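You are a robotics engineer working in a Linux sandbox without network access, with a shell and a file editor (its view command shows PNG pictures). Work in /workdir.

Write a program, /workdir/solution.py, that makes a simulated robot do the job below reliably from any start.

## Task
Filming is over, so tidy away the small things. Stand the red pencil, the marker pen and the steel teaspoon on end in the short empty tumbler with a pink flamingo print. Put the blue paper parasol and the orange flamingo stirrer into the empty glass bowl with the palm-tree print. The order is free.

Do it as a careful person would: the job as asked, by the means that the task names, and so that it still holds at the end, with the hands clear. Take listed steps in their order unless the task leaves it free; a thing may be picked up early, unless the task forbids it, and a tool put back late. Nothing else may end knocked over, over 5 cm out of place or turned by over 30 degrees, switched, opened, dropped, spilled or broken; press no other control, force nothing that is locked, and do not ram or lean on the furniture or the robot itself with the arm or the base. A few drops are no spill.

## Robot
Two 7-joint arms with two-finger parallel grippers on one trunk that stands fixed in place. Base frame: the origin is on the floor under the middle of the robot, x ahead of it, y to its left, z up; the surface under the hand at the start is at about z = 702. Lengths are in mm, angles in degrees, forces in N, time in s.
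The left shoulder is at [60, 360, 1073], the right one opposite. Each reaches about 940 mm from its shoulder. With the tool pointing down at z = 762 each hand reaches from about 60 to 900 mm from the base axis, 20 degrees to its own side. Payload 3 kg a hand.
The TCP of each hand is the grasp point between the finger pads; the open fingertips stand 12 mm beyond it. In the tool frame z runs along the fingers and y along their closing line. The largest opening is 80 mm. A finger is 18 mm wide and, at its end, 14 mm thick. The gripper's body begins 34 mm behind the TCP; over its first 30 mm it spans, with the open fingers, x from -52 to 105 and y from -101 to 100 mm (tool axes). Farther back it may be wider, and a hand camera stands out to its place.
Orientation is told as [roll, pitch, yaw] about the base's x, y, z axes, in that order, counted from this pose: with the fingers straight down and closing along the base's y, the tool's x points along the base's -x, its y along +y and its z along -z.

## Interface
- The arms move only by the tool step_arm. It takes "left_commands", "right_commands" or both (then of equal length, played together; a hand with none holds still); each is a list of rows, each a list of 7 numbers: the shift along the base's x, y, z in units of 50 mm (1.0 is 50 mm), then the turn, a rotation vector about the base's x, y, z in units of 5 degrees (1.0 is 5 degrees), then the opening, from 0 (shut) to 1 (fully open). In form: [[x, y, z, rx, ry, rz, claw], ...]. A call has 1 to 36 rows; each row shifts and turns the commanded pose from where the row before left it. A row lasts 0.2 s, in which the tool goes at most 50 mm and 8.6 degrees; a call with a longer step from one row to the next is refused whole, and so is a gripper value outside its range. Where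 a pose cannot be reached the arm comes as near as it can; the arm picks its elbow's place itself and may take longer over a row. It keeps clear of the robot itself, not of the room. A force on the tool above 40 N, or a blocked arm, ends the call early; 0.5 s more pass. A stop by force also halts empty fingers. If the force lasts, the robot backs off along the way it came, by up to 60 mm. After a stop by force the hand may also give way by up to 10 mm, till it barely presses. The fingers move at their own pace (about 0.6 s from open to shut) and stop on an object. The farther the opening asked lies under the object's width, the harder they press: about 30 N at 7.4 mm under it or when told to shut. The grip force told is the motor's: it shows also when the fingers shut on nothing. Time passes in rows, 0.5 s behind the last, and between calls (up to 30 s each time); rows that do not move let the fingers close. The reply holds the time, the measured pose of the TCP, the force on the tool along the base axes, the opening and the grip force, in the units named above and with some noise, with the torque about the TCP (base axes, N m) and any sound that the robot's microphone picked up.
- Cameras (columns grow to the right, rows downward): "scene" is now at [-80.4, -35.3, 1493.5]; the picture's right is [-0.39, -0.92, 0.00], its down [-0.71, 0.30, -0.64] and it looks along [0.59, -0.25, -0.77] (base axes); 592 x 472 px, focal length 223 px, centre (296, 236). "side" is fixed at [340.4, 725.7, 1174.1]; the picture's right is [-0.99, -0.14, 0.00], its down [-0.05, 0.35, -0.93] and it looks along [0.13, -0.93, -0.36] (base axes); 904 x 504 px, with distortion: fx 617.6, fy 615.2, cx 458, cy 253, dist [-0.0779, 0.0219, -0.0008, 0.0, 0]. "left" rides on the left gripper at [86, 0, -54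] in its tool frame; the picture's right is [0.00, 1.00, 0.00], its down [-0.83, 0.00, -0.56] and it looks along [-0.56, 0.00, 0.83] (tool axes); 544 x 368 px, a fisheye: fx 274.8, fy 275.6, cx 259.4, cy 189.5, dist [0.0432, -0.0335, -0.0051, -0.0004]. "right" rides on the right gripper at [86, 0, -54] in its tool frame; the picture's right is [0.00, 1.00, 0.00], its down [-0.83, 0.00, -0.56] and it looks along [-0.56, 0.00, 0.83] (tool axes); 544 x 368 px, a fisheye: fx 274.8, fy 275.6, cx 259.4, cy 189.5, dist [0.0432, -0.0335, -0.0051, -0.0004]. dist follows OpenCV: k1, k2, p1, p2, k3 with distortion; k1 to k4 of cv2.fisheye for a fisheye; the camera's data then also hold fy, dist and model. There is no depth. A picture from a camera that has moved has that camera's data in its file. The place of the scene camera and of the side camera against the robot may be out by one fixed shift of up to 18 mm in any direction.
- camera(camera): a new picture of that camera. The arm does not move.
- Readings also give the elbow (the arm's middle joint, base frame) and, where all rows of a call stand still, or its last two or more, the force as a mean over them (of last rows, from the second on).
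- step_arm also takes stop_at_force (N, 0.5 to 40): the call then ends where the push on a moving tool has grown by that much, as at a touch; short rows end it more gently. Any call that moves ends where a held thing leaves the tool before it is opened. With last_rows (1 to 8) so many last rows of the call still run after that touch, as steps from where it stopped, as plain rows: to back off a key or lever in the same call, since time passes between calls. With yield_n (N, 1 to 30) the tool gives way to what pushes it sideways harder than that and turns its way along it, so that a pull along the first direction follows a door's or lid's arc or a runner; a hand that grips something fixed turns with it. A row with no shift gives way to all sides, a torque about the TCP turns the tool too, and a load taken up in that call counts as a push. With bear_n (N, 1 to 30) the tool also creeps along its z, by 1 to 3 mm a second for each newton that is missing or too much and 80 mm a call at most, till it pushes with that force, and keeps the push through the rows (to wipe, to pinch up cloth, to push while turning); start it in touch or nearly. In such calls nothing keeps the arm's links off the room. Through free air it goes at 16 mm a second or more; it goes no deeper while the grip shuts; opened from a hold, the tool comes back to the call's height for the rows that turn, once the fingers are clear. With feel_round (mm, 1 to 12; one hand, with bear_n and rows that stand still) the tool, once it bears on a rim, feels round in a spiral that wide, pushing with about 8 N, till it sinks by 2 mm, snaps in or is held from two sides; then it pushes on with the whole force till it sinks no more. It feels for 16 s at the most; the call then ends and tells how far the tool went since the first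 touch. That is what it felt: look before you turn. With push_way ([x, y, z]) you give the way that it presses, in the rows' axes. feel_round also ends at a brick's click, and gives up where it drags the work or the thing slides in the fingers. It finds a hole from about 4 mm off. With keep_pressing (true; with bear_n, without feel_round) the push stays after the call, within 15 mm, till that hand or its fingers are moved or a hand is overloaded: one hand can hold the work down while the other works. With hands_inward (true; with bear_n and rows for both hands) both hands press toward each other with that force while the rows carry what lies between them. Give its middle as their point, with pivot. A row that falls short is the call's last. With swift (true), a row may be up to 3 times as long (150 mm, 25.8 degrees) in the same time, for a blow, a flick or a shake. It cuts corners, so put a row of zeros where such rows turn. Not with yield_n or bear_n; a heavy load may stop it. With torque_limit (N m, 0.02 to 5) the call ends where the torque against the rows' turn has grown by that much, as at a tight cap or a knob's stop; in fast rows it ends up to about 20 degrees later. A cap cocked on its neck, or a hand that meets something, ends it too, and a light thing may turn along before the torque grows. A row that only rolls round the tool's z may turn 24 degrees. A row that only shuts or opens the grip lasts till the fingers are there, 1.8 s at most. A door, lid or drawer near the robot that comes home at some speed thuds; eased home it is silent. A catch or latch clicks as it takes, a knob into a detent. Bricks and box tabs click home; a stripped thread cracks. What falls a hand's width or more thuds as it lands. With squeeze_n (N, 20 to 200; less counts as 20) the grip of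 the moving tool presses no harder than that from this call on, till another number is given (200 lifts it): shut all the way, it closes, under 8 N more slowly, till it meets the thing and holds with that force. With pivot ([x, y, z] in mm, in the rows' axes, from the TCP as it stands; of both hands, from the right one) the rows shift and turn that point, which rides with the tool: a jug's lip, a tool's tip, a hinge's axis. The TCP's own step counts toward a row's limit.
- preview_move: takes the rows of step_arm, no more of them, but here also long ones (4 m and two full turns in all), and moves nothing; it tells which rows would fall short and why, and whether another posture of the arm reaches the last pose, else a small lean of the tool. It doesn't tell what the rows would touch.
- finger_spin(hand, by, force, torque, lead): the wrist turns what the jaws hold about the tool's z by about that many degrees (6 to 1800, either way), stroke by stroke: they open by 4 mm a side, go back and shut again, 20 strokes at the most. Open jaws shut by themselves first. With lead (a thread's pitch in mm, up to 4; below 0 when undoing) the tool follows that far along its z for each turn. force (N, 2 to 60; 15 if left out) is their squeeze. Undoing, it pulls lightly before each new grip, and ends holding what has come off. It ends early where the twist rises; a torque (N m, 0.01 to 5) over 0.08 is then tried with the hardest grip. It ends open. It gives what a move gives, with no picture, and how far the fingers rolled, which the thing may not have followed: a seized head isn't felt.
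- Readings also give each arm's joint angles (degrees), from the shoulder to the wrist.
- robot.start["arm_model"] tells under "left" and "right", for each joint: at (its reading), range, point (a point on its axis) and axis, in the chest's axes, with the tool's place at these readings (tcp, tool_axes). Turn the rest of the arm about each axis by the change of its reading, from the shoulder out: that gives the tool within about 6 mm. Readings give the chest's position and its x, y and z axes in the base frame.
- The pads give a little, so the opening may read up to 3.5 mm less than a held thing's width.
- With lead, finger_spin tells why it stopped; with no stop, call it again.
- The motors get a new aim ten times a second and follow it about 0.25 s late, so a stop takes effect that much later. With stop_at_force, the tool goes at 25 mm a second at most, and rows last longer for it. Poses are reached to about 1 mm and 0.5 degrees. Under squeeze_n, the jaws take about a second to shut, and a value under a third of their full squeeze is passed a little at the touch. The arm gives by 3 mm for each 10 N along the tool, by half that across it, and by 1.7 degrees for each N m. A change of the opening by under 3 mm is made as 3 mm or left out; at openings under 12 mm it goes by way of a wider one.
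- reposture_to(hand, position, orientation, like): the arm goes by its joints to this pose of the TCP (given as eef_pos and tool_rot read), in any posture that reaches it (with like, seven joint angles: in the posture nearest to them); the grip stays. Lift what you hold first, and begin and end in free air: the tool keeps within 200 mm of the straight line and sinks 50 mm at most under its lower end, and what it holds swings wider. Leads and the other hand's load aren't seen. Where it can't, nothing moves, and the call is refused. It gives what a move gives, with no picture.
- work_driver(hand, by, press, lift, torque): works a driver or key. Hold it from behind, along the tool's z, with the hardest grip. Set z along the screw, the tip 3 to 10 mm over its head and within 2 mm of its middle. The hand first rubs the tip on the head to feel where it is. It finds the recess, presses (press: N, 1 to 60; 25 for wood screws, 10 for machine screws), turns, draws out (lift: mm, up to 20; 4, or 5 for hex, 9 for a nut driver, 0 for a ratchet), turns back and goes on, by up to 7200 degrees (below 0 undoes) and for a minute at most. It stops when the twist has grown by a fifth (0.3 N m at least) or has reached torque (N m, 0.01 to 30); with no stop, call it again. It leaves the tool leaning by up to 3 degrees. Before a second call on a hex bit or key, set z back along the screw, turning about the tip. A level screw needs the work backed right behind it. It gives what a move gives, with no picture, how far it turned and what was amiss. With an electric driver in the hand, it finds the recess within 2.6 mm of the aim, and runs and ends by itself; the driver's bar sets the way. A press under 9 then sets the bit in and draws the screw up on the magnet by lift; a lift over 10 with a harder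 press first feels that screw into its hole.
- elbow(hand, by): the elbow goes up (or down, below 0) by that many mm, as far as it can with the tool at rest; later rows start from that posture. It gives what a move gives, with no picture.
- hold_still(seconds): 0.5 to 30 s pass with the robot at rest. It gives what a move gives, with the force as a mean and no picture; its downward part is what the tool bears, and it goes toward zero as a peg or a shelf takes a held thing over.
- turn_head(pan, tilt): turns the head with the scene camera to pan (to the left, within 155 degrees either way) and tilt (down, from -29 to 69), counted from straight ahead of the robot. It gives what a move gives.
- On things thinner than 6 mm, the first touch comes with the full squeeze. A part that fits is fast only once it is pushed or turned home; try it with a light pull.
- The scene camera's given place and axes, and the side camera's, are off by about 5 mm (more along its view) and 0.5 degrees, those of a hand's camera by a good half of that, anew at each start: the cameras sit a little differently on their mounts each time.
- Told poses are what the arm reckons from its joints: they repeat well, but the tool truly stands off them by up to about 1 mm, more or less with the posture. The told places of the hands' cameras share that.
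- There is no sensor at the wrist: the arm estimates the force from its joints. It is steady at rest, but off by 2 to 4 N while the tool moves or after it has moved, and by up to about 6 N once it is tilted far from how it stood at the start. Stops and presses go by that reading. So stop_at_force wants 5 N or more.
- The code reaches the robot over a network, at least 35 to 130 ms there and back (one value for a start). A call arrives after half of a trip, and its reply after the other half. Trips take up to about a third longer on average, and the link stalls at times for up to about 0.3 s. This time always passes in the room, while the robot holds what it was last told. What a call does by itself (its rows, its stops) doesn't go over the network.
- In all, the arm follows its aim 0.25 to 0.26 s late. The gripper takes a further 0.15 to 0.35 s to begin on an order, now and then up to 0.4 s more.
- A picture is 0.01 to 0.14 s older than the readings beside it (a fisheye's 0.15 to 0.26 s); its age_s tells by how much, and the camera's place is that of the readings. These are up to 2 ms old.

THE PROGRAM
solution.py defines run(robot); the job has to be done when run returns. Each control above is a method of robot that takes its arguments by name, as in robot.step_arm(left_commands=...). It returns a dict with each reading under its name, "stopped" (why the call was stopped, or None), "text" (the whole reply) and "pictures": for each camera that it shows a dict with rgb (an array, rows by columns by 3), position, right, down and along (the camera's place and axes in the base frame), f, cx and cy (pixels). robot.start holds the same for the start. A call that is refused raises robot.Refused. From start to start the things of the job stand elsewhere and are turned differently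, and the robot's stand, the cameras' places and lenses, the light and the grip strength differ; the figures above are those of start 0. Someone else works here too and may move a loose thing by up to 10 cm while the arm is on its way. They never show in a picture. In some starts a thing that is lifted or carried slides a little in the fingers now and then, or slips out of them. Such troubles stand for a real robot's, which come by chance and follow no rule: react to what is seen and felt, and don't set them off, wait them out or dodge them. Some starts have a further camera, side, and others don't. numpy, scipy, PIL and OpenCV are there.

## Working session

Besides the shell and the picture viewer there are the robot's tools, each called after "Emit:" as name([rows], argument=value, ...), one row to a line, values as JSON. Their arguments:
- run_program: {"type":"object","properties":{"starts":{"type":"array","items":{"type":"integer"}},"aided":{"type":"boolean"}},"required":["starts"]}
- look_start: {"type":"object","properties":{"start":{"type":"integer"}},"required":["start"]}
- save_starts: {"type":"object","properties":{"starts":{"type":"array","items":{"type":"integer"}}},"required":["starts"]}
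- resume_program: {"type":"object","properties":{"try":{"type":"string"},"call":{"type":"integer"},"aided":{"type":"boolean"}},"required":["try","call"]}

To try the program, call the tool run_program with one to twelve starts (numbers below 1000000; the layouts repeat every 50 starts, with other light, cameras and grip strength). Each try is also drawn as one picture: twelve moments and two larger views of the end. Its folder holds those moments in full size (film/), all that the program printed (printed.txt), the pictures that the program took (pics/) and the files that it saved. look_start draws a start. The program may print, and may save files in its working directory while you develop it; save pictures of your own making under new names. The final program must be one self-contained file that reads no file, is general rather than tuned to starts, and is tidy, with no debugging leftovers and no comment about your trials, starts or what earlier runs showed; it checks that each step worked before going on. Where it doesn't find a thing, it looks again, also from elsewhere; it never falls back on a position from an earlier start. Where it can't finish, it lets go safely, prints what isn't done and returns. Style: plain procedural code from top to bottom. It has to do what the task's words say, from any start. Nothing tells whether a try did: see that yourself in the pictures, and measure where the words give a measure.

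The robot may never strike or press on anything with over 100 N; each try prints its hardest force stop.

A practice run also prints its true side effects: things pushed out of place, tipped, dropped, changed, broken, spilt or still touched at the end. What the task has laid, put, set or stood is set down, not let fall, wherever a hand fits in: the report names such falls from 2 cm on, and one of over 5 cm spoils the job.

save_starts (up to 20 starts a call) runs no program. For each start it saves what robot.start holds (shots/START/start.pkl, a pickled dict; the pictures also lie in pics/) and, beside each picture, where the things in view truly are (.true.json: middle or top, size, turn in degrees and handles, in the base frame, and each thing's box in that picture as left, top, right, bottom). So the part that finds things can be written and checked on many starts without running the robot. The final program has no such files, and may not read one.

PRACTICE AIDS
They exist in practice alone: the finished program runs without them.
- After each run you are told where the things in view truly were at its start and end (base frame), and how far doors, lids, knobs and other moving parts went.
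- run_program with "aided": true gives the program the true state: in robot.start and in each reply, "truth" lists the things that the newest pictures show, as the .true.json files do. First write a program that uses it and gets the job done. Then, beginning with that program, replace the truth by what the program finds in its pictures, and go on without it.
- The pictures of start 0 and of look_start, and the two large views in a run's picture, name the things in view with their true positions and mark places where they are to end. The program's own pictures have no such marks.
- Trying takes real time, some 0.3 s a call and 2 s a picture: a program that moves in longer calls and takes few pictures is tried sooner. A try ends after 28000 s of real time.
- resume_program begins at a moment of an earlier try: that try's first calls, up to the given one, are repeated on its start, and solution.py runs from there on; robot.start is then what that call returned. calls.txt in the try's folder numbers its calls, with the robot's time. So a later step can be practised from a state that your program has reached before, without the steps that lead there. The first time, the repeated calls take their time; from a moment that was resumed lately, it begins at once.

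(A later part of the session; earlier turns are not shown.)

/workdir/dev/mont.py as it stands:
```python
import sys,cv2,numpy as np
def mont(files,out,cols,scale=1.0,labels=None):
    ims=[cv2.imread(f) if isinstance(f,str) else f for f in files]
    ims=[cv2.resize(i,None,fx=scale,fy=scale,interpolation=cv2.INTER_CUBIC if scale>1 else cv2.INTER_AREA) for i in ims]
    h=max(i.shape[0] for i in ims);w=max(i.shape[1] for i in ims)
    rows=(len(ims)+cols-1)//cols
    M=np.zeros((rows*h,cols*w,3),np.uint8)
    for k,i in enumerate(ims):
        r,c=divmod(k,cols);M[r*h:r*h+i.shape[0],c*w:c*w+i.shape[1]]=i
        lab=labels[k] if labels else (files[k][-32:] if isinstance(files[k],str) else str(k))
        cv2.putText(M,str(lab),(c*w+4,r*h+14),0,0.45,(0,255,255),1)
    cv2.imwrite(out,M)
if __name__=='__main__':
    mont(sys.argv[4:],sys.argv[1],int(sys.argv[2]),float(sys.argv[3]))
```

View /workdir/view/a.png

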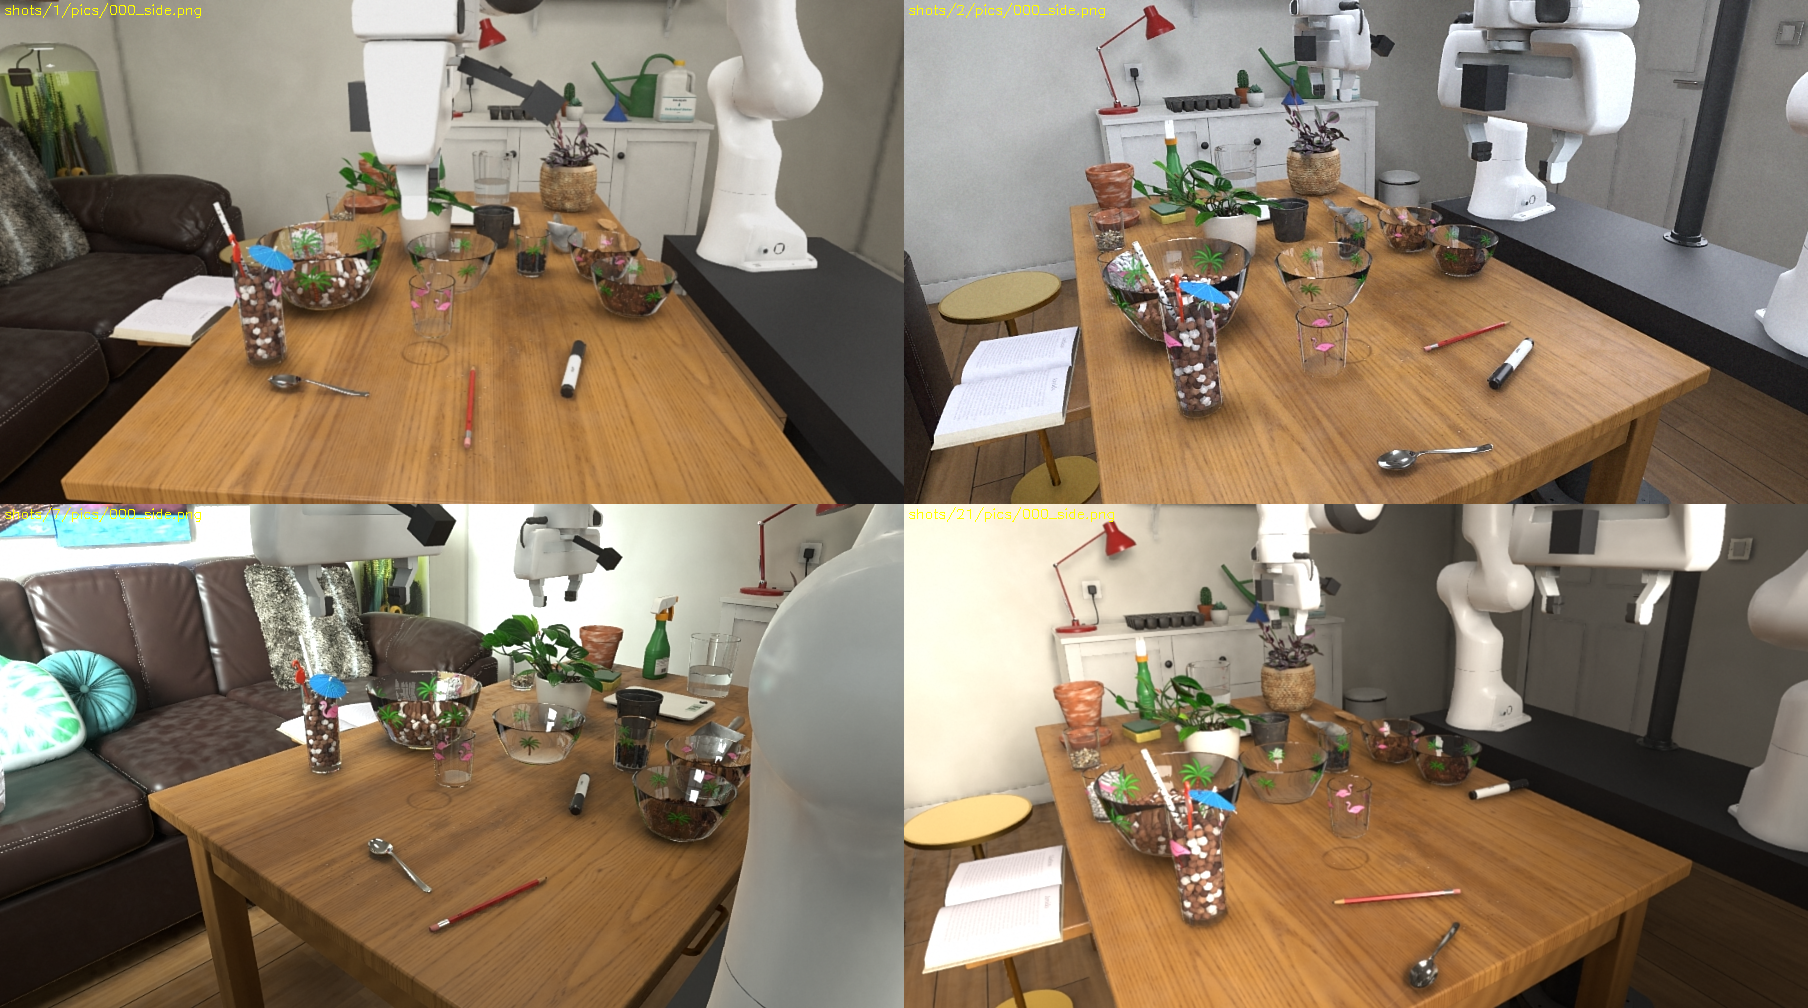

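View /workdir/view/b.png

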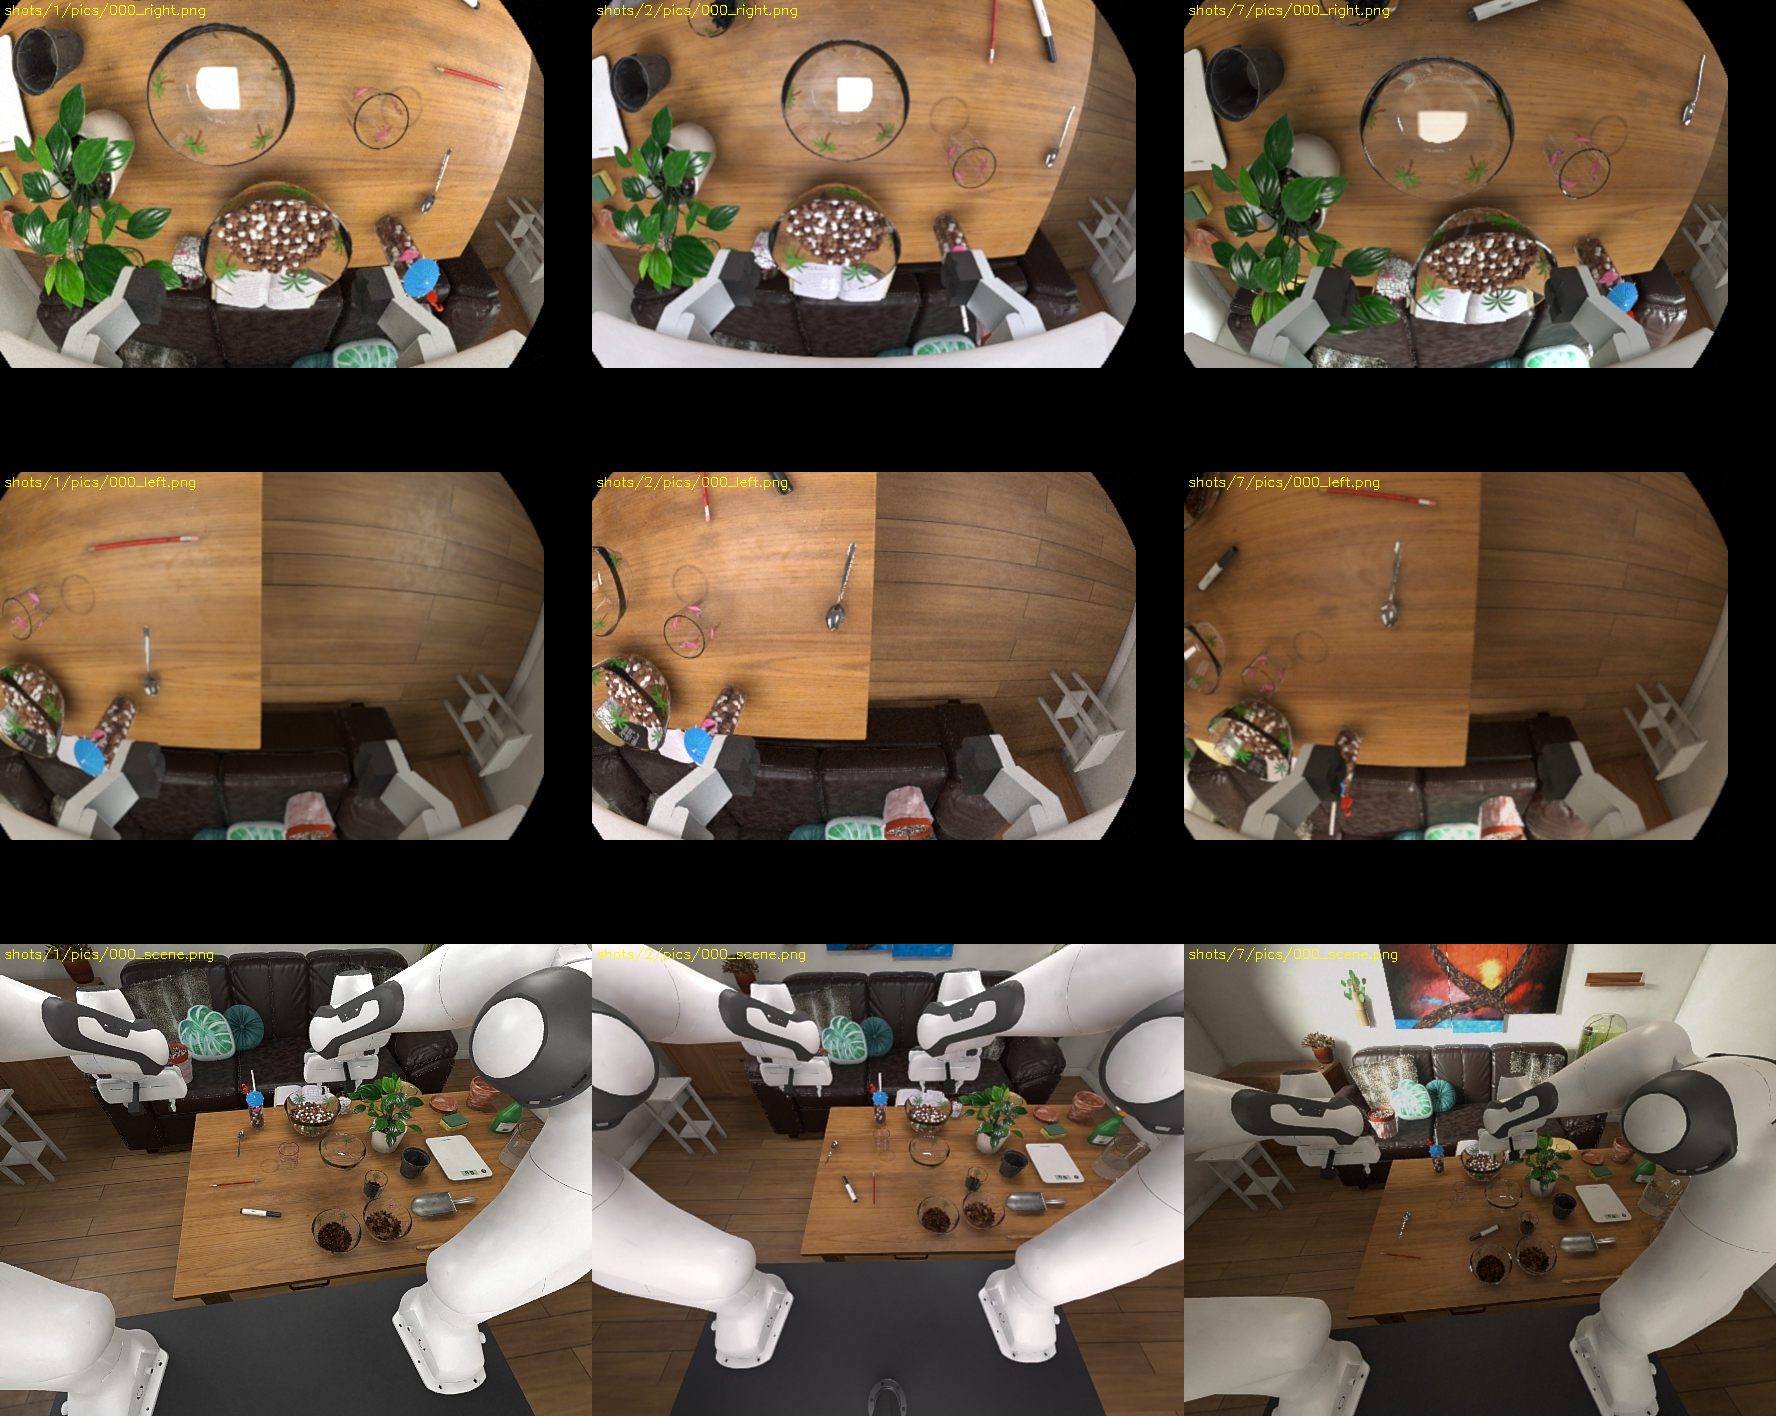

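```bash
cd /workdir; cat > dev/kin.py <<'E'
import numpy as np
from scipy.spatial.transform import Rotation as Rot
R0=np.diag([-1.,1.,-1.])
def unit(v):
    v=np.asarray(v,float);return v/np.linalg.norm(v)
def rotv(v):
    a=np.linalg.norm(v)
    if a<1e-12: return np.eye(3)
    x,y,z=np.asarray(v)/a
    K=np.array([[0,-z,y],[z,0,-x],[-y,x,0]])
    return np.eye(3)+np.sin(a)*K+(1-np.cos(a))*K@K
def logr(R): return Rot.from_matrix(R).as_rotvec()
def from_rpy(r): return Rot.from_euler('xyz',r,degrees=True).as_matrix()@R0
def to_rpy(R): return Rot.from_matrix(R@R0).as_euler('xyz',degrees=True)
def model(start,hand):
    m=start['arm_model'][hand];C=np.array(start['chest axes']).T;c=np.array(start['chest position'])
    return dict(at=np.array(m['at']),lo=np.array(m['range'])[:,0],hi=np.array(m['range'])[:,1],
      pt=np.array(m['point'])@C.T+c,ax=np.array([unit(a) for a in m['axis']])@C.T,tcp=C@np.array(m['tcp'])+c,R=C@np.array(m['tool_axes']).T)
def fk(m,q):
    R=np.eye(3);t=np.zeros(3);P=np.zeros((7,3));A=np.zeros((7,3))
    for i in range(7):
        P[i]=R@m['pt'][i]+t;A[i]=R@m['ax'][i]
        Q=rotv(m['ax'][i]*np.radians(q[i]-m['at'][i]))
        t=t+R@(m['pt'][i]-Q@m['pt'][i]);R=R@Q
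    return R@m['tcp']+t,R@m['R'],P,A
def ik(m,p,R,q,it=60,margin=3):
    q=np.array(q,float)
    for k in range(it):
        p1,R1,P,A=fk(m,q)
        e=np.r_[p-p1,200*logr(R@R1.T)]
        if np.linalg.norm(e)<0.2: break
        J=np.r_[np.cross(A,p1-P).T,200*A.T]
        dq=np.degrees(J.T@np.linalg.solve(J@J.T+100*np.eye(6),e))
        dq*=min(1,15/np.abs(dq).max())
        q=np.clip(q+dq,m['lo']+margin,m['hi']-margin)
    return q,np.linalg.norm(e)
def frame(z,x):
    z=unit(z);x=np.asarray(x,float);x=unit(x-z*(x@z));return np.c_[x,np.cross(z,x),z]
E
cat > dev/t1.py <<'E'
import pickle,sys;sys.path.insert(0,'dev')
from kin import *
s0=pickle.load(open('shots/0/start.pkl','rb'))
for s in [1,3,9]:
    st=pickle.load(open(f'shots/{s}/start.pkl','rb'))
    for h in ['left','right']:
        m=model(s0,h);p,R,P,A=fk(m,st[h+'_joint angles'])
        print(s,h,p.round(1),st[h+'_eef_pos'],to_rpy(R).round(1),st['arm_model'][h]['point'][0],st['arm_model'][h]['range'])
m=model(s0,'left')
for q4 in range(6,50,4):
    p,R,P,A=fk(m,[0,0,0,q4,0,90,0]);print(q4,np.linalg.norm(P[4]-P[0]))
for q6 in range(-30,180,20):
    p,R,P,A=fk(m,[0,70,0,27,0,q6,0]);print(q6,np.linalg.norm(p-P[0]),R[:,2].round(2),R[:,0].round(2),p.round())
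E
python3 dev/t1.py; python3 dev/mont.py view/a.png 2 1 shots/{3,4,9,29}/pics/000_side.png
```

```text
1 left [ 614.8  287.2 1019.8] [614.8, 286.9, 1020.4] [-0.   0.1 -0. ] [60.0, 360.0, 0.0] [[-164.0, 164.0], [-99.0, 99.0], [-164.0, 164.0], [6.0, 174.0], [-164.0, 164.0], [-33.0, 179.0], [-209.0, 119.0]]
1 right [ 632.7 -230.9 1024.4] [632.3, -231.1, 1024.0] [ 0.  -0.1  0. ] [60.0, -360.0, 0.0] [[-164.0, 164.0], [-99.0, 99.0], [-164.0, 164.0], [6.0, 174.0], [-164.0, 164.0], [-33.0, 179.0], [-209.0, 119.0]]
3 left [ 621.8  313.6 1010.8] [621.5, 313.3, 1010.7] [ 0.  -0.1  0. ] [60.0, 360.0, 0.0] [[-164.0, 164.0], [-99.0, 99.0], [-164.0, 164.0], [6.0, 174.0], [-164.0, 164.0], [-33.0, 179.0], [-209.0, 119.0]]
3 right [ 527.4 -213.1 1056.9] [527.6, -213.7, 1057.4] [-0.  0.  0.] [60.0, -360.0, 0.0] [[-164.0, 164.0], [-99.0, 99.0], [-164.0, 164.0], [6.0, 174.0], [-164.0, 164.0], [-33.0, 179.0], [-209.0, 119.0]]
9 left [ 447.1  260.7 1010. ] [447.4, 260.6, 1010.4] [-0.  -0.1 -0. ] [60.0, 360.0, 0.0] [[-164.0, 164.0], [-99.0, 99.0], [-164.0, 164.0], [6.0, 174.0], [-164.0, 164.0], [-33.0, 179.0], [-209.0, 119.0]]
9 right [ 498.2 -137.1 1023.5] [498.2, -136.8, 1023.6] [-0.  0.  0.] [60.0, -360.0, 0.0] [[-164.0, 164.0], [-99.0, 99.0], [-164.0, 164.0], [6.0, 174.0], [-164.0, 164.0], [-33.0, 179.0], [-209.0, 119.0]]
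6 707.6188373218363
10 711.6748145293119
14 714.8713893718558
18 717.2045648843214
22 718.6714248372538
26 719.27013629528
30 718.9999512374461
34 717.8612072211666
38 715.8553270824146
42 712.9848176754696
46 709.253267666356
-30 901.5308588850925 [ 0.92 -0.    0.39] [ 0.39  0.   -0.92] [ 932.  360. 1300.]
-10 932.895960507915 [ 1.   -0.    0.05] [ 0.05  0.   -1.  ] [ 978.  360. 1237.]
10 944.1196866654528 [ 0.96 -0.   -0.29] [-0.29  0.   -0.96] [1000.  360. 1162.]
30 934.5684640175268 [ 0.8 -0.  -0.6] [-0.6  0.  -0.8] [ 995.  360. 1084.]
50 904.7805535701967 [ 0.54 -0.   -0.84] [-0.84  0.   -0.54] [ 963.  360. 1013.]
70 856.5041844936159 [ 0.22 -0.   -0.97] [-0.97  0.   -0.22] [909. 360. 957.]
90 792.8357975923345 [-0.12  0.   -0.99] [-0.99  0.    0.12] [838. 360. 922.]
110 718.5132263948011 [-0.45  0.   -0.89] [-0.89  0.    0.45] [761. 360. 914.]
130 640.4418146153106 [-0.73  0.   -0.68] [-0.68  0.    0.73] [685. 360. 933.]
150 568.4176936189749 [-0.92  0.   -0.39] [-0.39  0.    0.92] [620. 360. 977.]
170 515.3267864875475 [-1.    0.   -0.05] [-0.05  0.    1.  ] [ 574.  360. 1040.]
```

View /workdir/view/a.png

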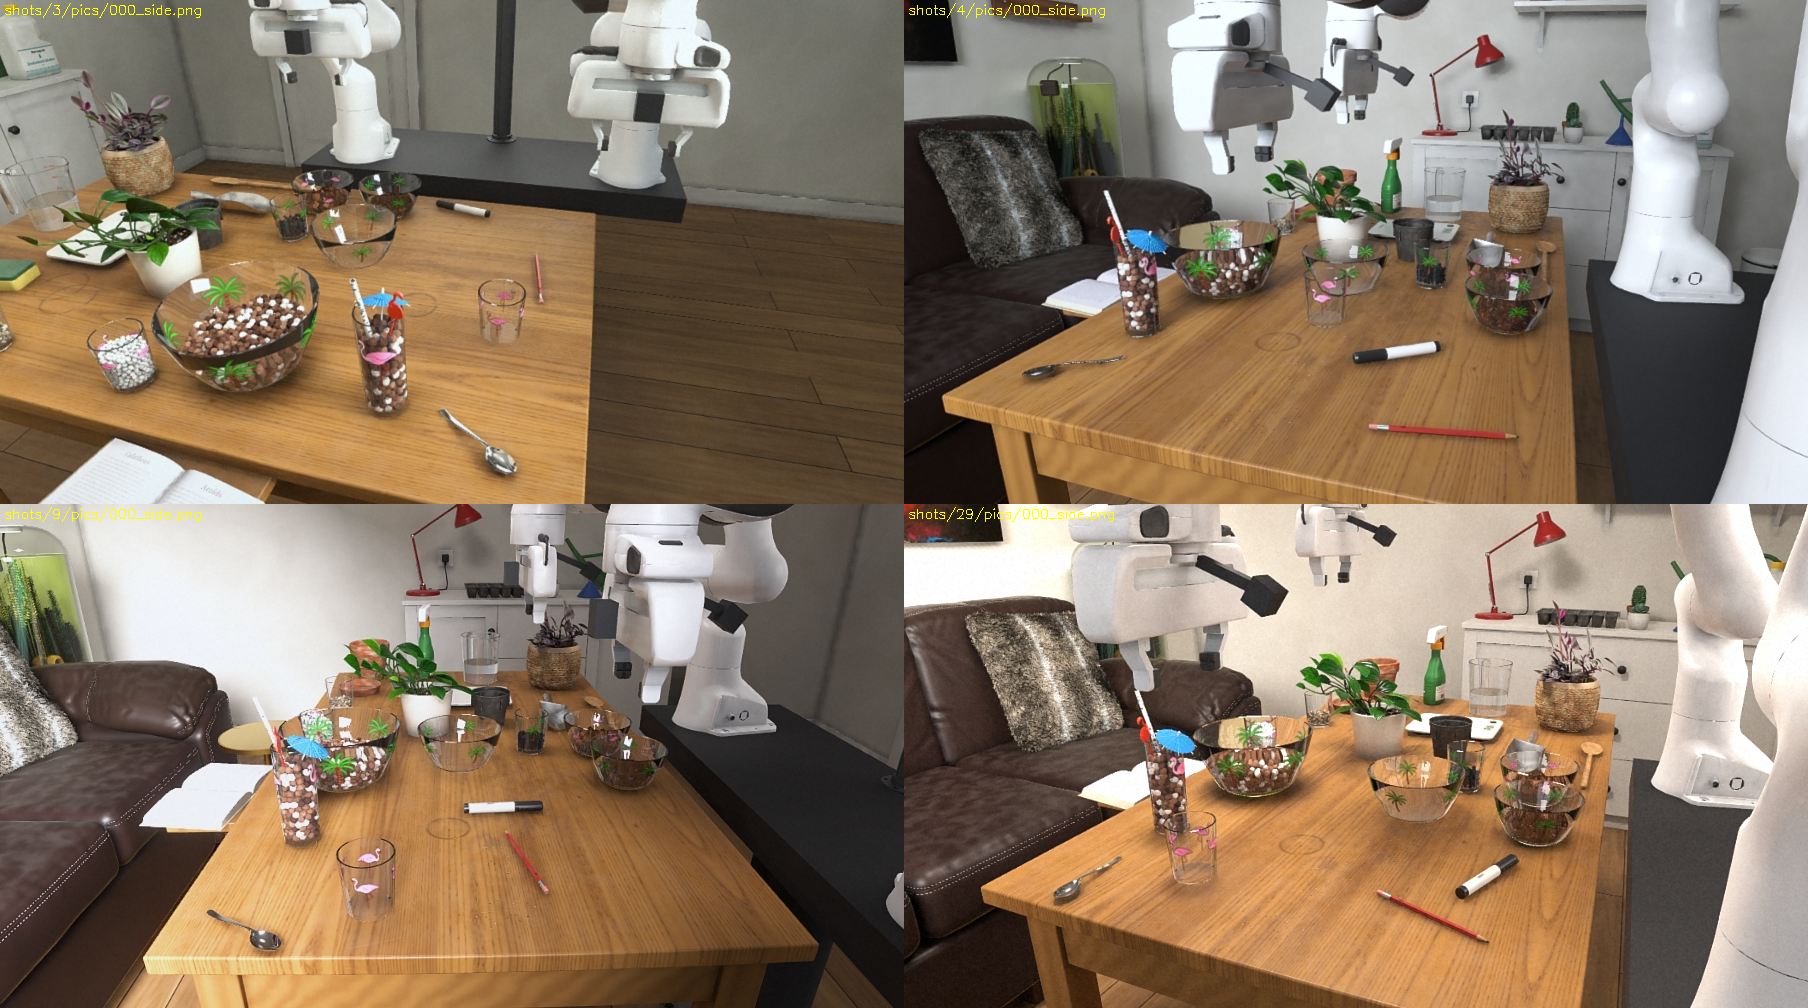

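```bash
cd /workdir; cat > dev/lib.py <<'E'
from kin import *
import pickle
class S: last=None
def pose(h): return np.array(S.last[h+'_eef_pos'],float),from_rpy(S.last[h+'_tool_rot'])
def goto(robot,h,p,R,claw,v=30,w=6,**kw):
    p0,R1=pose(h);d=np.array(p)-p0;r=np.degrees(logr(R@R1.T))
    n=int(max(1,np.ceil(np.linalg.norm(d)/v),np.ceil(np.linalg.norm(r)/w)))
    rows=[list(d/n/50)+list(r/n/5)+[claw]]*n
    for i in range(0,n,36):
        S.last=robot.step_arm(**{h+'_commands':rows[i:i+36]},**kw)
    p1,R2=pose(h)
    print('goto',h,np.round(p,1),'err',(p1-p).round(1),np.degrees(logr(R@R2.T)).round(1),S.last['stopped'],S.last[h+'_joint angles'],'t',S.last['t'],'F',S.last[h+'_contact_force'],'gap',S.last[h+'_finger_gap'],S.last[h+'_grip_force'],list(S.last['pictures']))
    return S.last
def tool(az,tilt,spin=0):
    a=np.radians(az);t=np.radians(tilt)
    z=np.array([np.cos(a)*np.sin(t),np.sin(a)*np.sin(t),-np.cos(t)])
    x=-np.array([np.cos(a)*np.cos(t),np.sin(a)*np.cos(t),np.sin(t)])
    return frame(z,x)@rotv([0,0,np.radians(spin)])
E
cat > solution.py <<'E'
import sys;sys.path.insert(0,'/workdir/dev')
import os
print(os.getcwd(),os.listdir('.'))
from lib import *
def run(robot):
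    S.last=robot.start
    h='left'
    c=np.array([880,20,880.])
    for az,tilt,d in [(-22,50,120),(-22,65,70),(-22,85,60),(-50,70,70),(0,70,70)]:
        R=tool(az,tilt)
        r=goto(robot,h,c-R[:,2]*d+[0,0,20],R,1)
        robot.camera(camera=h)
    print(r['text'])
    print(robot.preview_move(left_commands=[[3,0,0,0,0,0,1]])['text'])
    r=robot.camera(camera='side');print(r.keys(),r['text'])
    R=tool(-22,70,0)
    goto(robot,h,c-R[:,2]*150+[0,0,60],R,1)
    goto(robot,h,c-R[:,2]*150+[0,0,60],tool(-22,70,90),1)
    R=tool(-22,70,179)
    goto(robot,h,c-R[:,2]*150+[0,0,60],R,1)
    goto(robot,h,c-R[:,2]*60+[0,0,20],R,1)
    robot.camera(camera=h)
E
```

```text
(no output)
```

Emit:
run_program(starts=[1], aided=true)

```text
start 1: the program ran to its end; ended at 22 s after 17 calls; force stops 0; side effects: none; picture: runs/003_start1/film.png
truly, at the start (base frame, mm): pencil middle [579.0, 120.0, 706.0], turned -91.0 degrees; flamingo tumbler middle [645.0, -84.0, 745.0], turned 131.0 degrees; marker pen middle [437.0, 36.0, 711.0], turned -105.0 degrees; teaspoon middle [780.0, 99.0, 709.0], turned -7.0 degrees; paper cocktail parasol middle [871.0, 19.0, 830.0], turned -85.0 degrees; medium palm-print bowl middle [625.0, -275.0, 742.0], turned -85.0 degrees; flamingo stirrer middle [888.0, 29.0, 808.0], turned -89.0 degrees; big palm-print bowl middle [850.0, -206.0, 758.0], turned -90.0 degrees; palm-print tumbler middle [470.0, -350.0, 745.0], turned -90.0 degrees; potted climbing plant middle [740.0, -470.0, 815.0], turned -90.0 degrees; spotted paper straw middle [892.0, 15.0, 825.0], turned -88.0 degrees; small nursery pot middle [545.0, -520.0, 744.0], turned -90.0 degrees; small flamingo bowl middle [330.0, -340.0, 738.0],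 turned -90.0 degrees; flamingo tumbler middle [929.0, -360.0, 745.0], turned -90.0 degrees; tall flamingo glass middle [879.0, 20.0, 782.0], turned -90.0 degrees; small palm-print bowl middle [310.0, -180.0, 738.0], turned -90.0 degrees
truly, at the end (base frame, mm): pencil middle [579.0, 120.0, 706.0], turned -91.0 degrees; flamingo tumbler middle [645.0, -84.0, 745.0], turned 131.0 degrees; marker pen middle [437.0, 36.0, 711.0], turned -105.0 degrees; teaspoon middle [780.0, 99.0, 709.0], turned -7.0 degrees; paper cocktail parasol middle [871.0, 19.0, 830.0], turned -85.0 degrees; medium palm-print bowl middle [625.0, -275.0, 742.0], turned -85.0 degrees; flamingo stirrer middle [888.0, 29.0, 808.0], turned -89.0 degrees; spotted paper straw middle [892.0, 15.0, 825.0], turned -88.0 degrees; tall flamingo glass middle [879.0, 20.0, 782.0], turned -90.0 degrees; big palm-print bowl middle [850.0, -206.0, 758.0], turned -90.0 degrees; palm-print tumbler middle [470.0, -350.0, 745.0], turned -90.0 degrees; potted climbing plant middle [740.0, -470.0, 815.0], turned -90.0 degrees; pull-out reading board middle [950.0, -215.0, 662.0], slid to 150.0 (shut 0.0, open 150.0); small nursery pot middle [545.0, -520.0, 744.0], turned -90.0 degrees; small flamingo bowl middle [330.0, -340.0, 738.0], turned -90.0 degrees; flamingo tumbler middle [929.0, -360.0, 745.0], turned -90.0 degrees
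truly, parts that move: pull-out reading board slides from 0 (shut) to 150 (open) mm: 150 at the start, 150 to 150 on the way, 150 at the end
['.link', 'solution.py', 'printed.txt', 'pics']
goto left [794.8  54.4 977.1] err [-0.1  0.8  0.5] [ 0.1 -0.  -0.1] None [22.6, 38.1, -2.0, 99.1, -11.7, -7.4, 12.1] t 2.7 F [2.0, 0.1, -0.3] gap 80.1 0.1 []
goto left [821.2  43.8 929.6] err [ 0.1 -0.5  0.2] [-0.4 -0.1  0.1] None [28.8, 53.9, -10.1, 89.4, -5.7, -27.9, 12.5] t 4.0 F [1.0, -1.1, -0.2] gap 80.1 0.0 []
goto left [824.6  42.4 905.2] err [-1.6  0.6 20. ] [ -6.2 -15.    0.2] None [24.3, 56.3, -2.6, 87.7, -0.2, -32.8, 2.3] t 5.0 F [0.3, -1.1, -0.5] gap 80.1 0.0 []
goto left [837.7  70.4 923.9] err [-0.3  0.4  0.5] [-0.   0.1 -0.2] None [-30.1, 94.4, 74.1, 78.1, -75.6, 3.6, -16.0] t 7.2 F [2.1, -0.9, -2.2] gap 80.1 0.0 []
goto left [814.2  20.  923.9] err [-0.4  0.5 -1. ] [0.2 0.1 0.4] None [-22.4, 82.9, 74.6, 87.9, -157.4, 60.0, 96.5] t 10.2 F [1.5, 0.0, -0.6] gap 80.1 0.0 []
t: 10.2
left_eef_pos: [813.8, 20.5, 922.9]
left_tool_rot: [-0.7, -70.1, 0.3]
left_contact_force: [1.5, 0.0, -0.6]
left_ft_torque: [-0.02, 0.05, 0.01]
left_finger_gap: 80.1
left_grip_force: 0.0
left_joint angles: [-22.4, 82.9, 74.6, 87.9, -157.4, 60.0, 96.5]
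left_elbow: [383.1, 407.0, 1091.1]
right_eef_pos: [632.1, -231.5, 1024.0]
right_tool_rot: [0.0, 0.0, 0.0]
right_contact_force: [0.3, -0.1, 0.9]
right_ft_torque: [0.13, 0.1, 0.08]
right_finger_gap: 80.1
right_grip_force: 0.0
right_joint angles: [8.2, 9.2, 4.7, 114.0, -0.9, 56.8, 13.3]
right_elbow: [188.7, -335.2, 1372.2]
left joints allow a turn about the tool's z of: [340.0, -30.0]
chest position: [-0.0, -0.1, 1072.9]
chest axes: [[1.0, -0.0002, 0.0001], [0.0002, 1.0, 0.0001], [-0.0001, -0.0001, 1.0]]
head pan, tilt: [-8.8, 51.2]
left hand would fall short: row 1 (row 1: the arm is stretched; short by 38.0 mm and 0.0 degrees; no clear posture reaches the last pose from here)
dict_keys(['stopped', 'text', 'taken', 'truth', 'pictures']) taken
goto left [749.3  72.8 991.3] err [ 0.6 -1.5 -0.7] [ 0.1  0.1 -0.2] None [-42.0, 72.7, 77.4, 105.2, -154.4, 35.7, 90.4] t 12.4 F [1.5, 1.0, -1.2] gap 80.1 0.1 []
goto left [749.3  72.8 991.3] err [ 0.5  0.6 -0.3] [-0.2  0.2  0. ] None [-25.6, 43.5, 53.2, 100.9, -159.1, 23.3, 37.7] t 16.9 F [0.3, -1.4, -0.1] gap 80.1 0.1 []
goto left [749.3  72.8 991.3] err [ 0.3  0.8 -0.3] [-0.  -0.1 -0.2] None [-13.9, 36.0, 39.5, 99.5, -163.5, 20.1, -35.9] t 20.5 F [1.6, -0.9, -0.4] gap 80.1 0.1 []
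goto left [827.7  41.1 920.5] err [-0.2  0.3 -0.5] [0.1 0.1 0.3] None [-4.9, 57.7, 35.5, 73.6, -163.8, 16.0, -44.2] t 21.9 F [0.7, -1.1, 0.7] gap 80.1 0.1 []
```

```bash
cd /workdir; ls runs/003_start1 runs/003_start1/pics runs/003_start1/film; cat runs/003_start1/calls.txt | cut -c1-200; python3 dev/mont.py view/a.png 3 1.15 runs/003_start1/pics/*left.png
```

```text
runs/003_start1:
calls.txt
film
film.png
pics
printed.txt
solution.py

runs/003_start1/film:
00_0s.png
01_0s.png
02_5s.png
03_5s.png
04_5s.png
05_10s.png
06_10s.png
07_17s.png
08_17s.png
09_17s.png
10_22s.png
11_22s.png

runs/003_start1/pics:
000_left.json
000_left.png
000_right.json
000_right.png
000_scene.json
000_scene.png
000_side.json
000_side.png
002_left.json
002_left.png
004_left.json
004_left.png
006_left.json
006_left.png
009_left.json
009_left.png
012_left.json
012_left.png
014_side.json
014_side.png
020_left.json
020_left.png
1 2.7 s step_arm
2 2.8 s camera
3 4.0 s step_arm
4 4.0 s camera
5 5.0 s step_arm
6 5.0 s camera
7 7.2 s step_arm
8 7.2 s camera
9 10.2 s step_arm
10 10.2 s camera
11 10.3 s preview_move
12 10.3 s camera
13 12.4 s step_arm
14 16.9 s step_arm
15 20.5 s step_arm
16 21.9 s step_arm
17 21.9 s camera
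```

View /workdir/view/a.png

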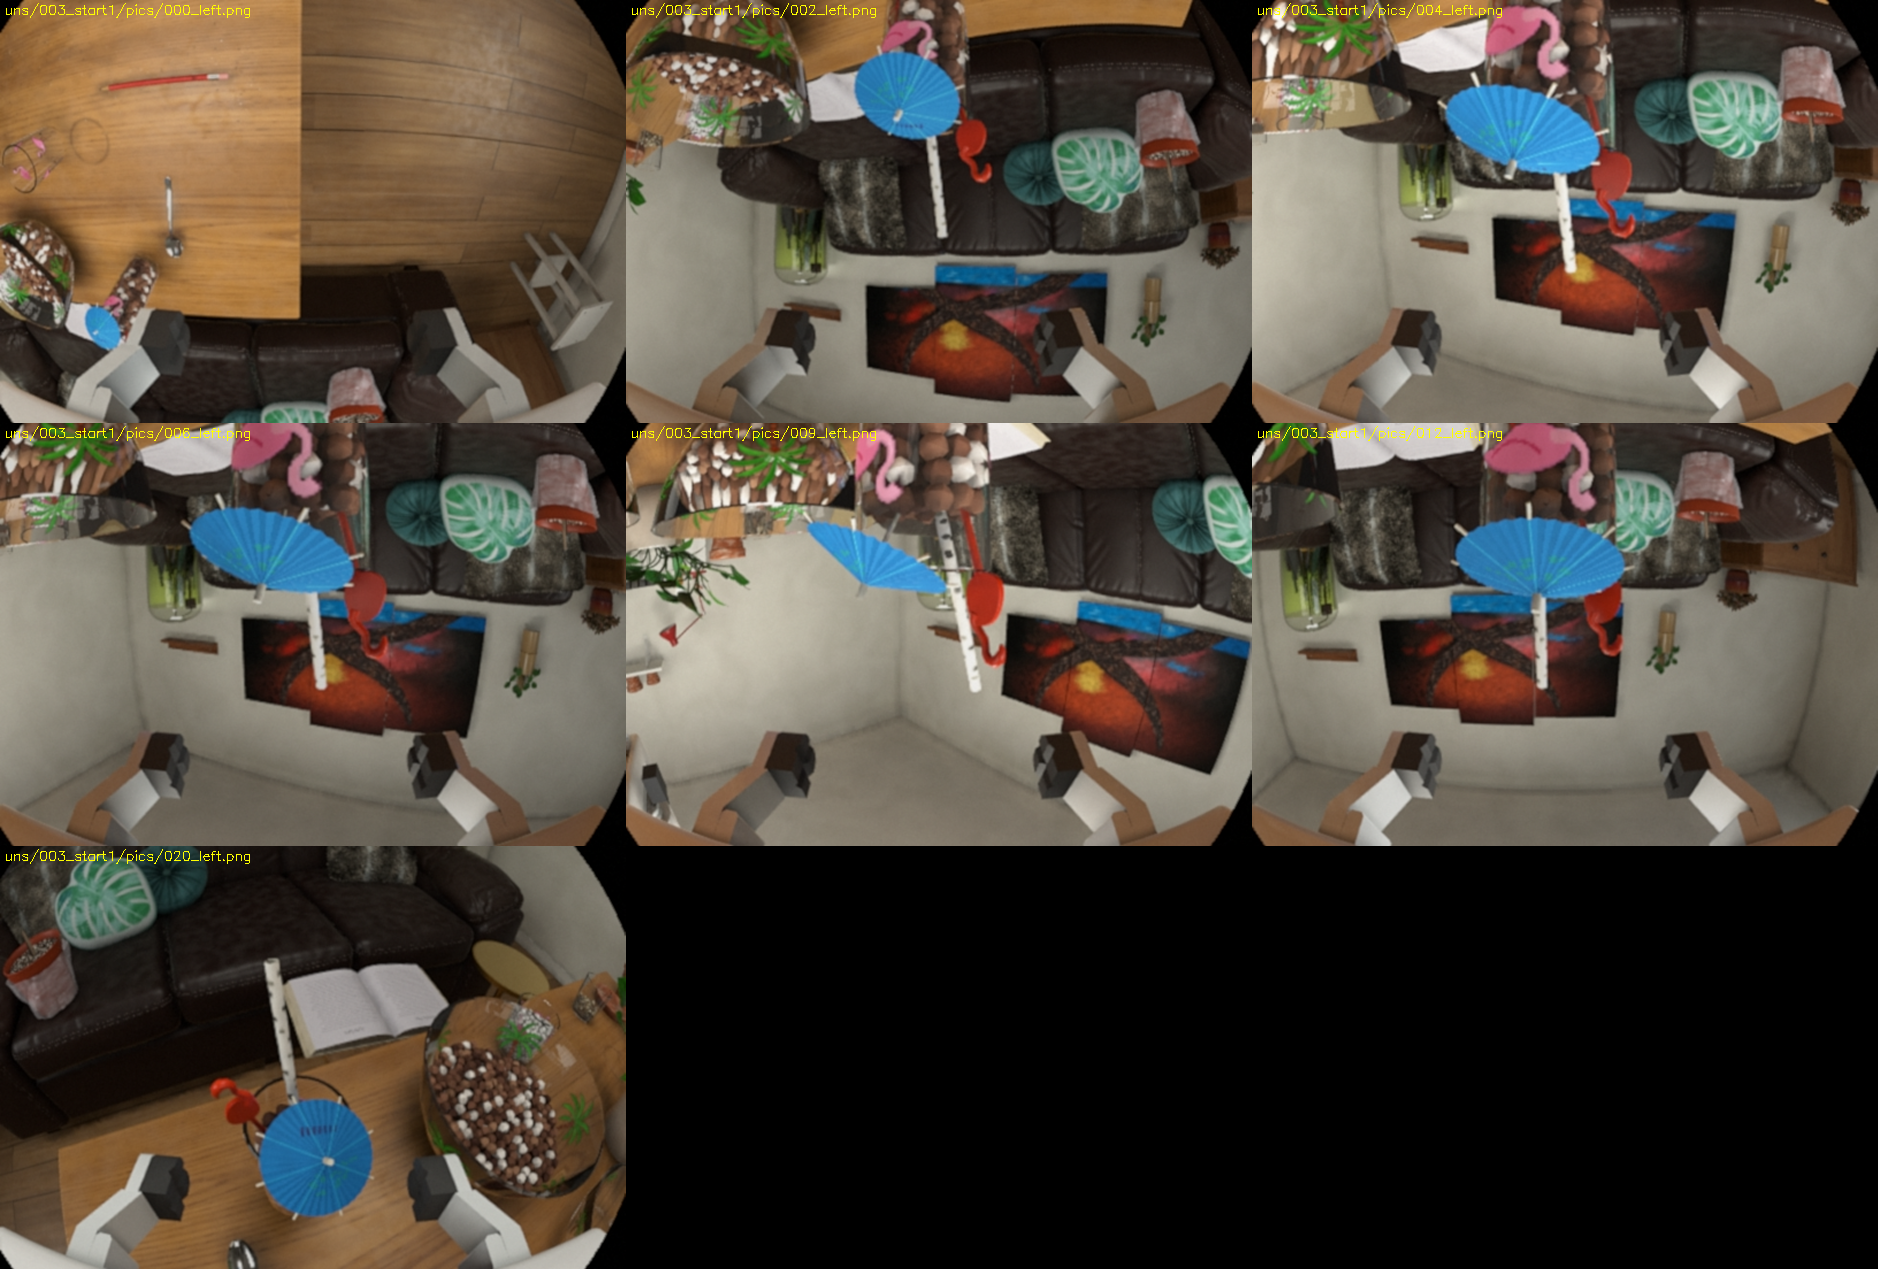

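View /workdir/runs/003_start1/film.png

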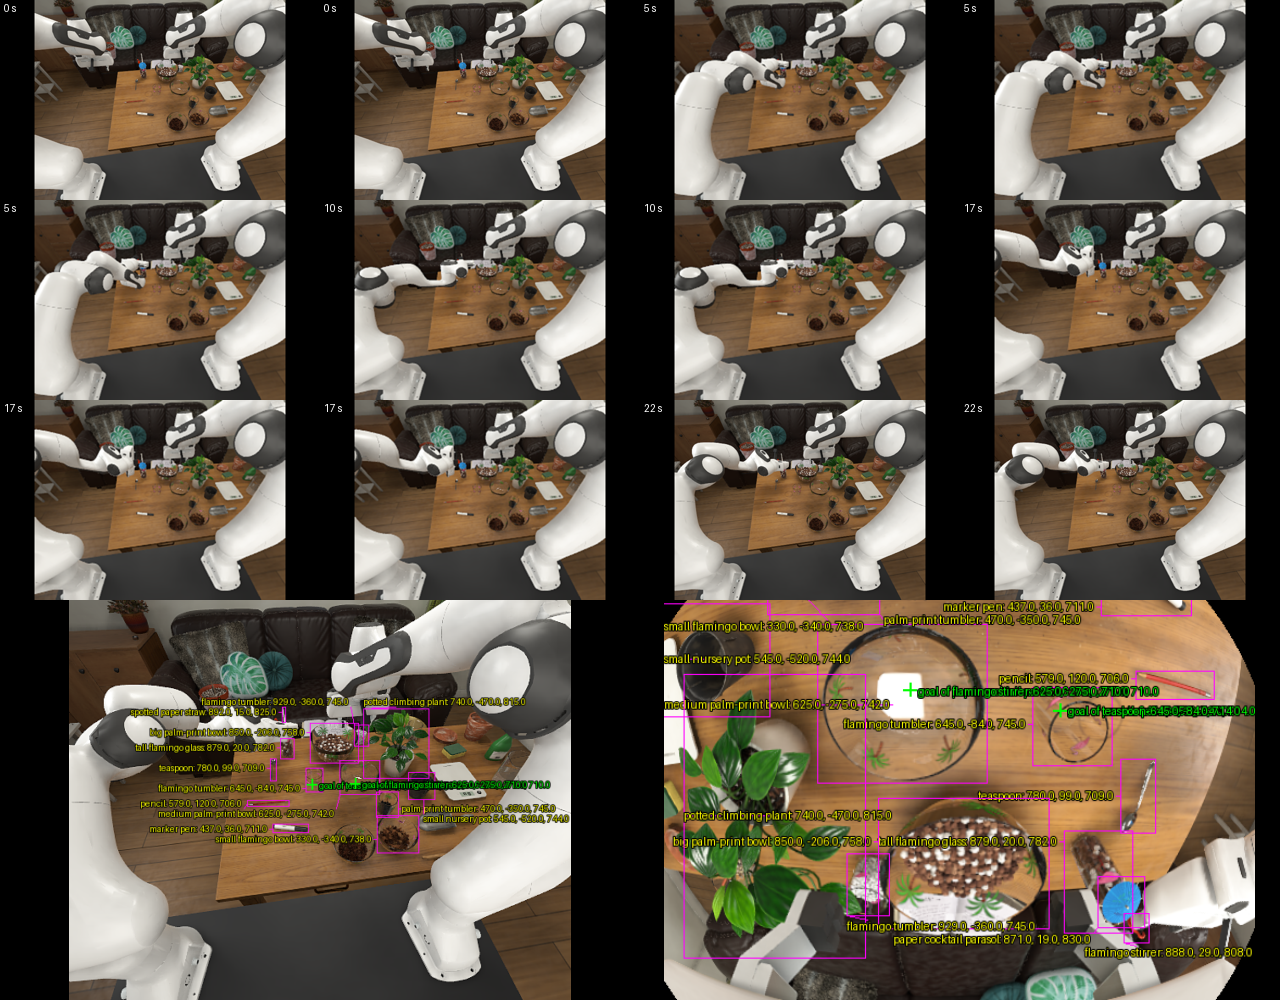

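```bash
cd /workdir; cat > dev/cam.py <<'E'
import json,cv2,numpy as np
def load(f):
    c=json.load(open(f[:-4]+'.json'))
    for k in ['position','right','down','along','dist']:
        if k in c:c[k]=np.array(c[k],float)
    c['rgb']=cv2.imread(f)[:,:,::-1].copy();return c
def project(c,P):
    P=np.asarray(P,float);d=P-c['position']
    x,y,z=d@c['right'],d@c['down'],d@c['along']
    if c.get('model')=='fisheye':
        r=np.hypot(x,y)+1e-9;t=np.arctan2(r,z);k=c['dist'];t2=t*t
        s=t*(1+t2*(k[0]+t2*(k[1]+t2*(k[2]+t2*k[3]))))/r
        return np.stack([c['cx']+c['f']*x*s,c['cy']+c['fy']*y*s],-1)
    x,y=x/z,y/z
    if 'dist' in c:
        k=c['dist'];r2=x*x+y*y;s=1+r2*(k[0]+r2*(k[1]+r2*k[4]))
        x,y=x*s+2*k[2]*x*y+k[3]*(r2+2*x*x),y*s+k[2]*(r2+2*y*y)+2*k[3]*x*y
    return np.stack([c['cx']+c['f']*x,c['cy']+c.get('fy',c['f'])*y],-1)
def ray(c,uv):
    uv=np.asarray(uv,float);x=(uv[...,0]-c['cx'])/c['f'];y=(uv[...,1]-c['cy'])/c.get('fy',c['f'])
    if c.get('model')=='fisheye':
        r=np.hypot(x,y)+1e-9;t=r.copy();k=c['dist']
        for _ in range(12):
            t2=t*t;t=r/(1+t2*(k[0]+t2*(k[1]+t2*(k[2]+t2*k[3]))))
        v=np.stack([x/r*np.sin(t),y/r*np.sin(t),np.cos(t)],-1)
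    else:
        if 'dist' in c:
            k=c['dist'];x0,y0=x,y
            for _ in range(10):
                r2=x*x+y*y;s=1+r2*(k[0]+r2*k[1]);x,y=x0/s,y0/s
        v=np.stack([x,y,np.ones_like(x)],-1);v/=np.linalg.norm(v,axis=-1,keepdims=True)
    return v@np.array([c['right'],c['down'],c['along']])
def tri(obs):
    A=np.zeros((3,3));b=np.zeros(3)
    for c,uv in obs:
        d=ray(c,uv);M=np.eye(3)-np.outer(d,d);A+=M;b+=M@c['position']
    p=np.linalg.solve(A,b);return p,[np.round(project(c,p)-uv,1) for c,uv in obs]
def crop(c,x0,y0,w,h,s):
    im=cv2.resize(c['rgb'][y0:y0+h,x0:x0+w,::-1],None,fx=s,fy=s,interpolation=cv2.INTER_CUBIC)
    for x in range((x0+19)//20*20,x0+w,20):
        X=int((x-x0+.5)*s);cv2.line(im,(X,im.shape[0]-8),(X,im.shape[0]),(0,255,0),1);cv2.putText(im,str(x),(X-10,im.shape[0]-10),0,.35,(0,255,0),1)
    for y in range((y0+19)//20*20,y0+h,20):
        Y=int((y-y0+.5)*s);cv2.line(im,(0,Y),(8,Y),(0,255,0),1);cv2.putText(im,str(y),(10,Y+4),0,.35,(0,255,0),1)
    return im
E
cat > dev/t2.py <<'E'
import sys;sys.path.insert(0,'dev')
from cam import *;from mont import mont
d='runs/003_start1/pics/'
C=[load(d+f'{i:03d}_left.png') for i in (4,9,12,20)]
mont([crop(C[0],150,50,220,180,4),crop(C[1],140,60,220,180,4),crop(C[2],150,50,220,180,4),crop(C[3],150,170,220,180,4)],'view/a.png',2)
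E
python3 dev/t2.py
```

```text
(no output)
```

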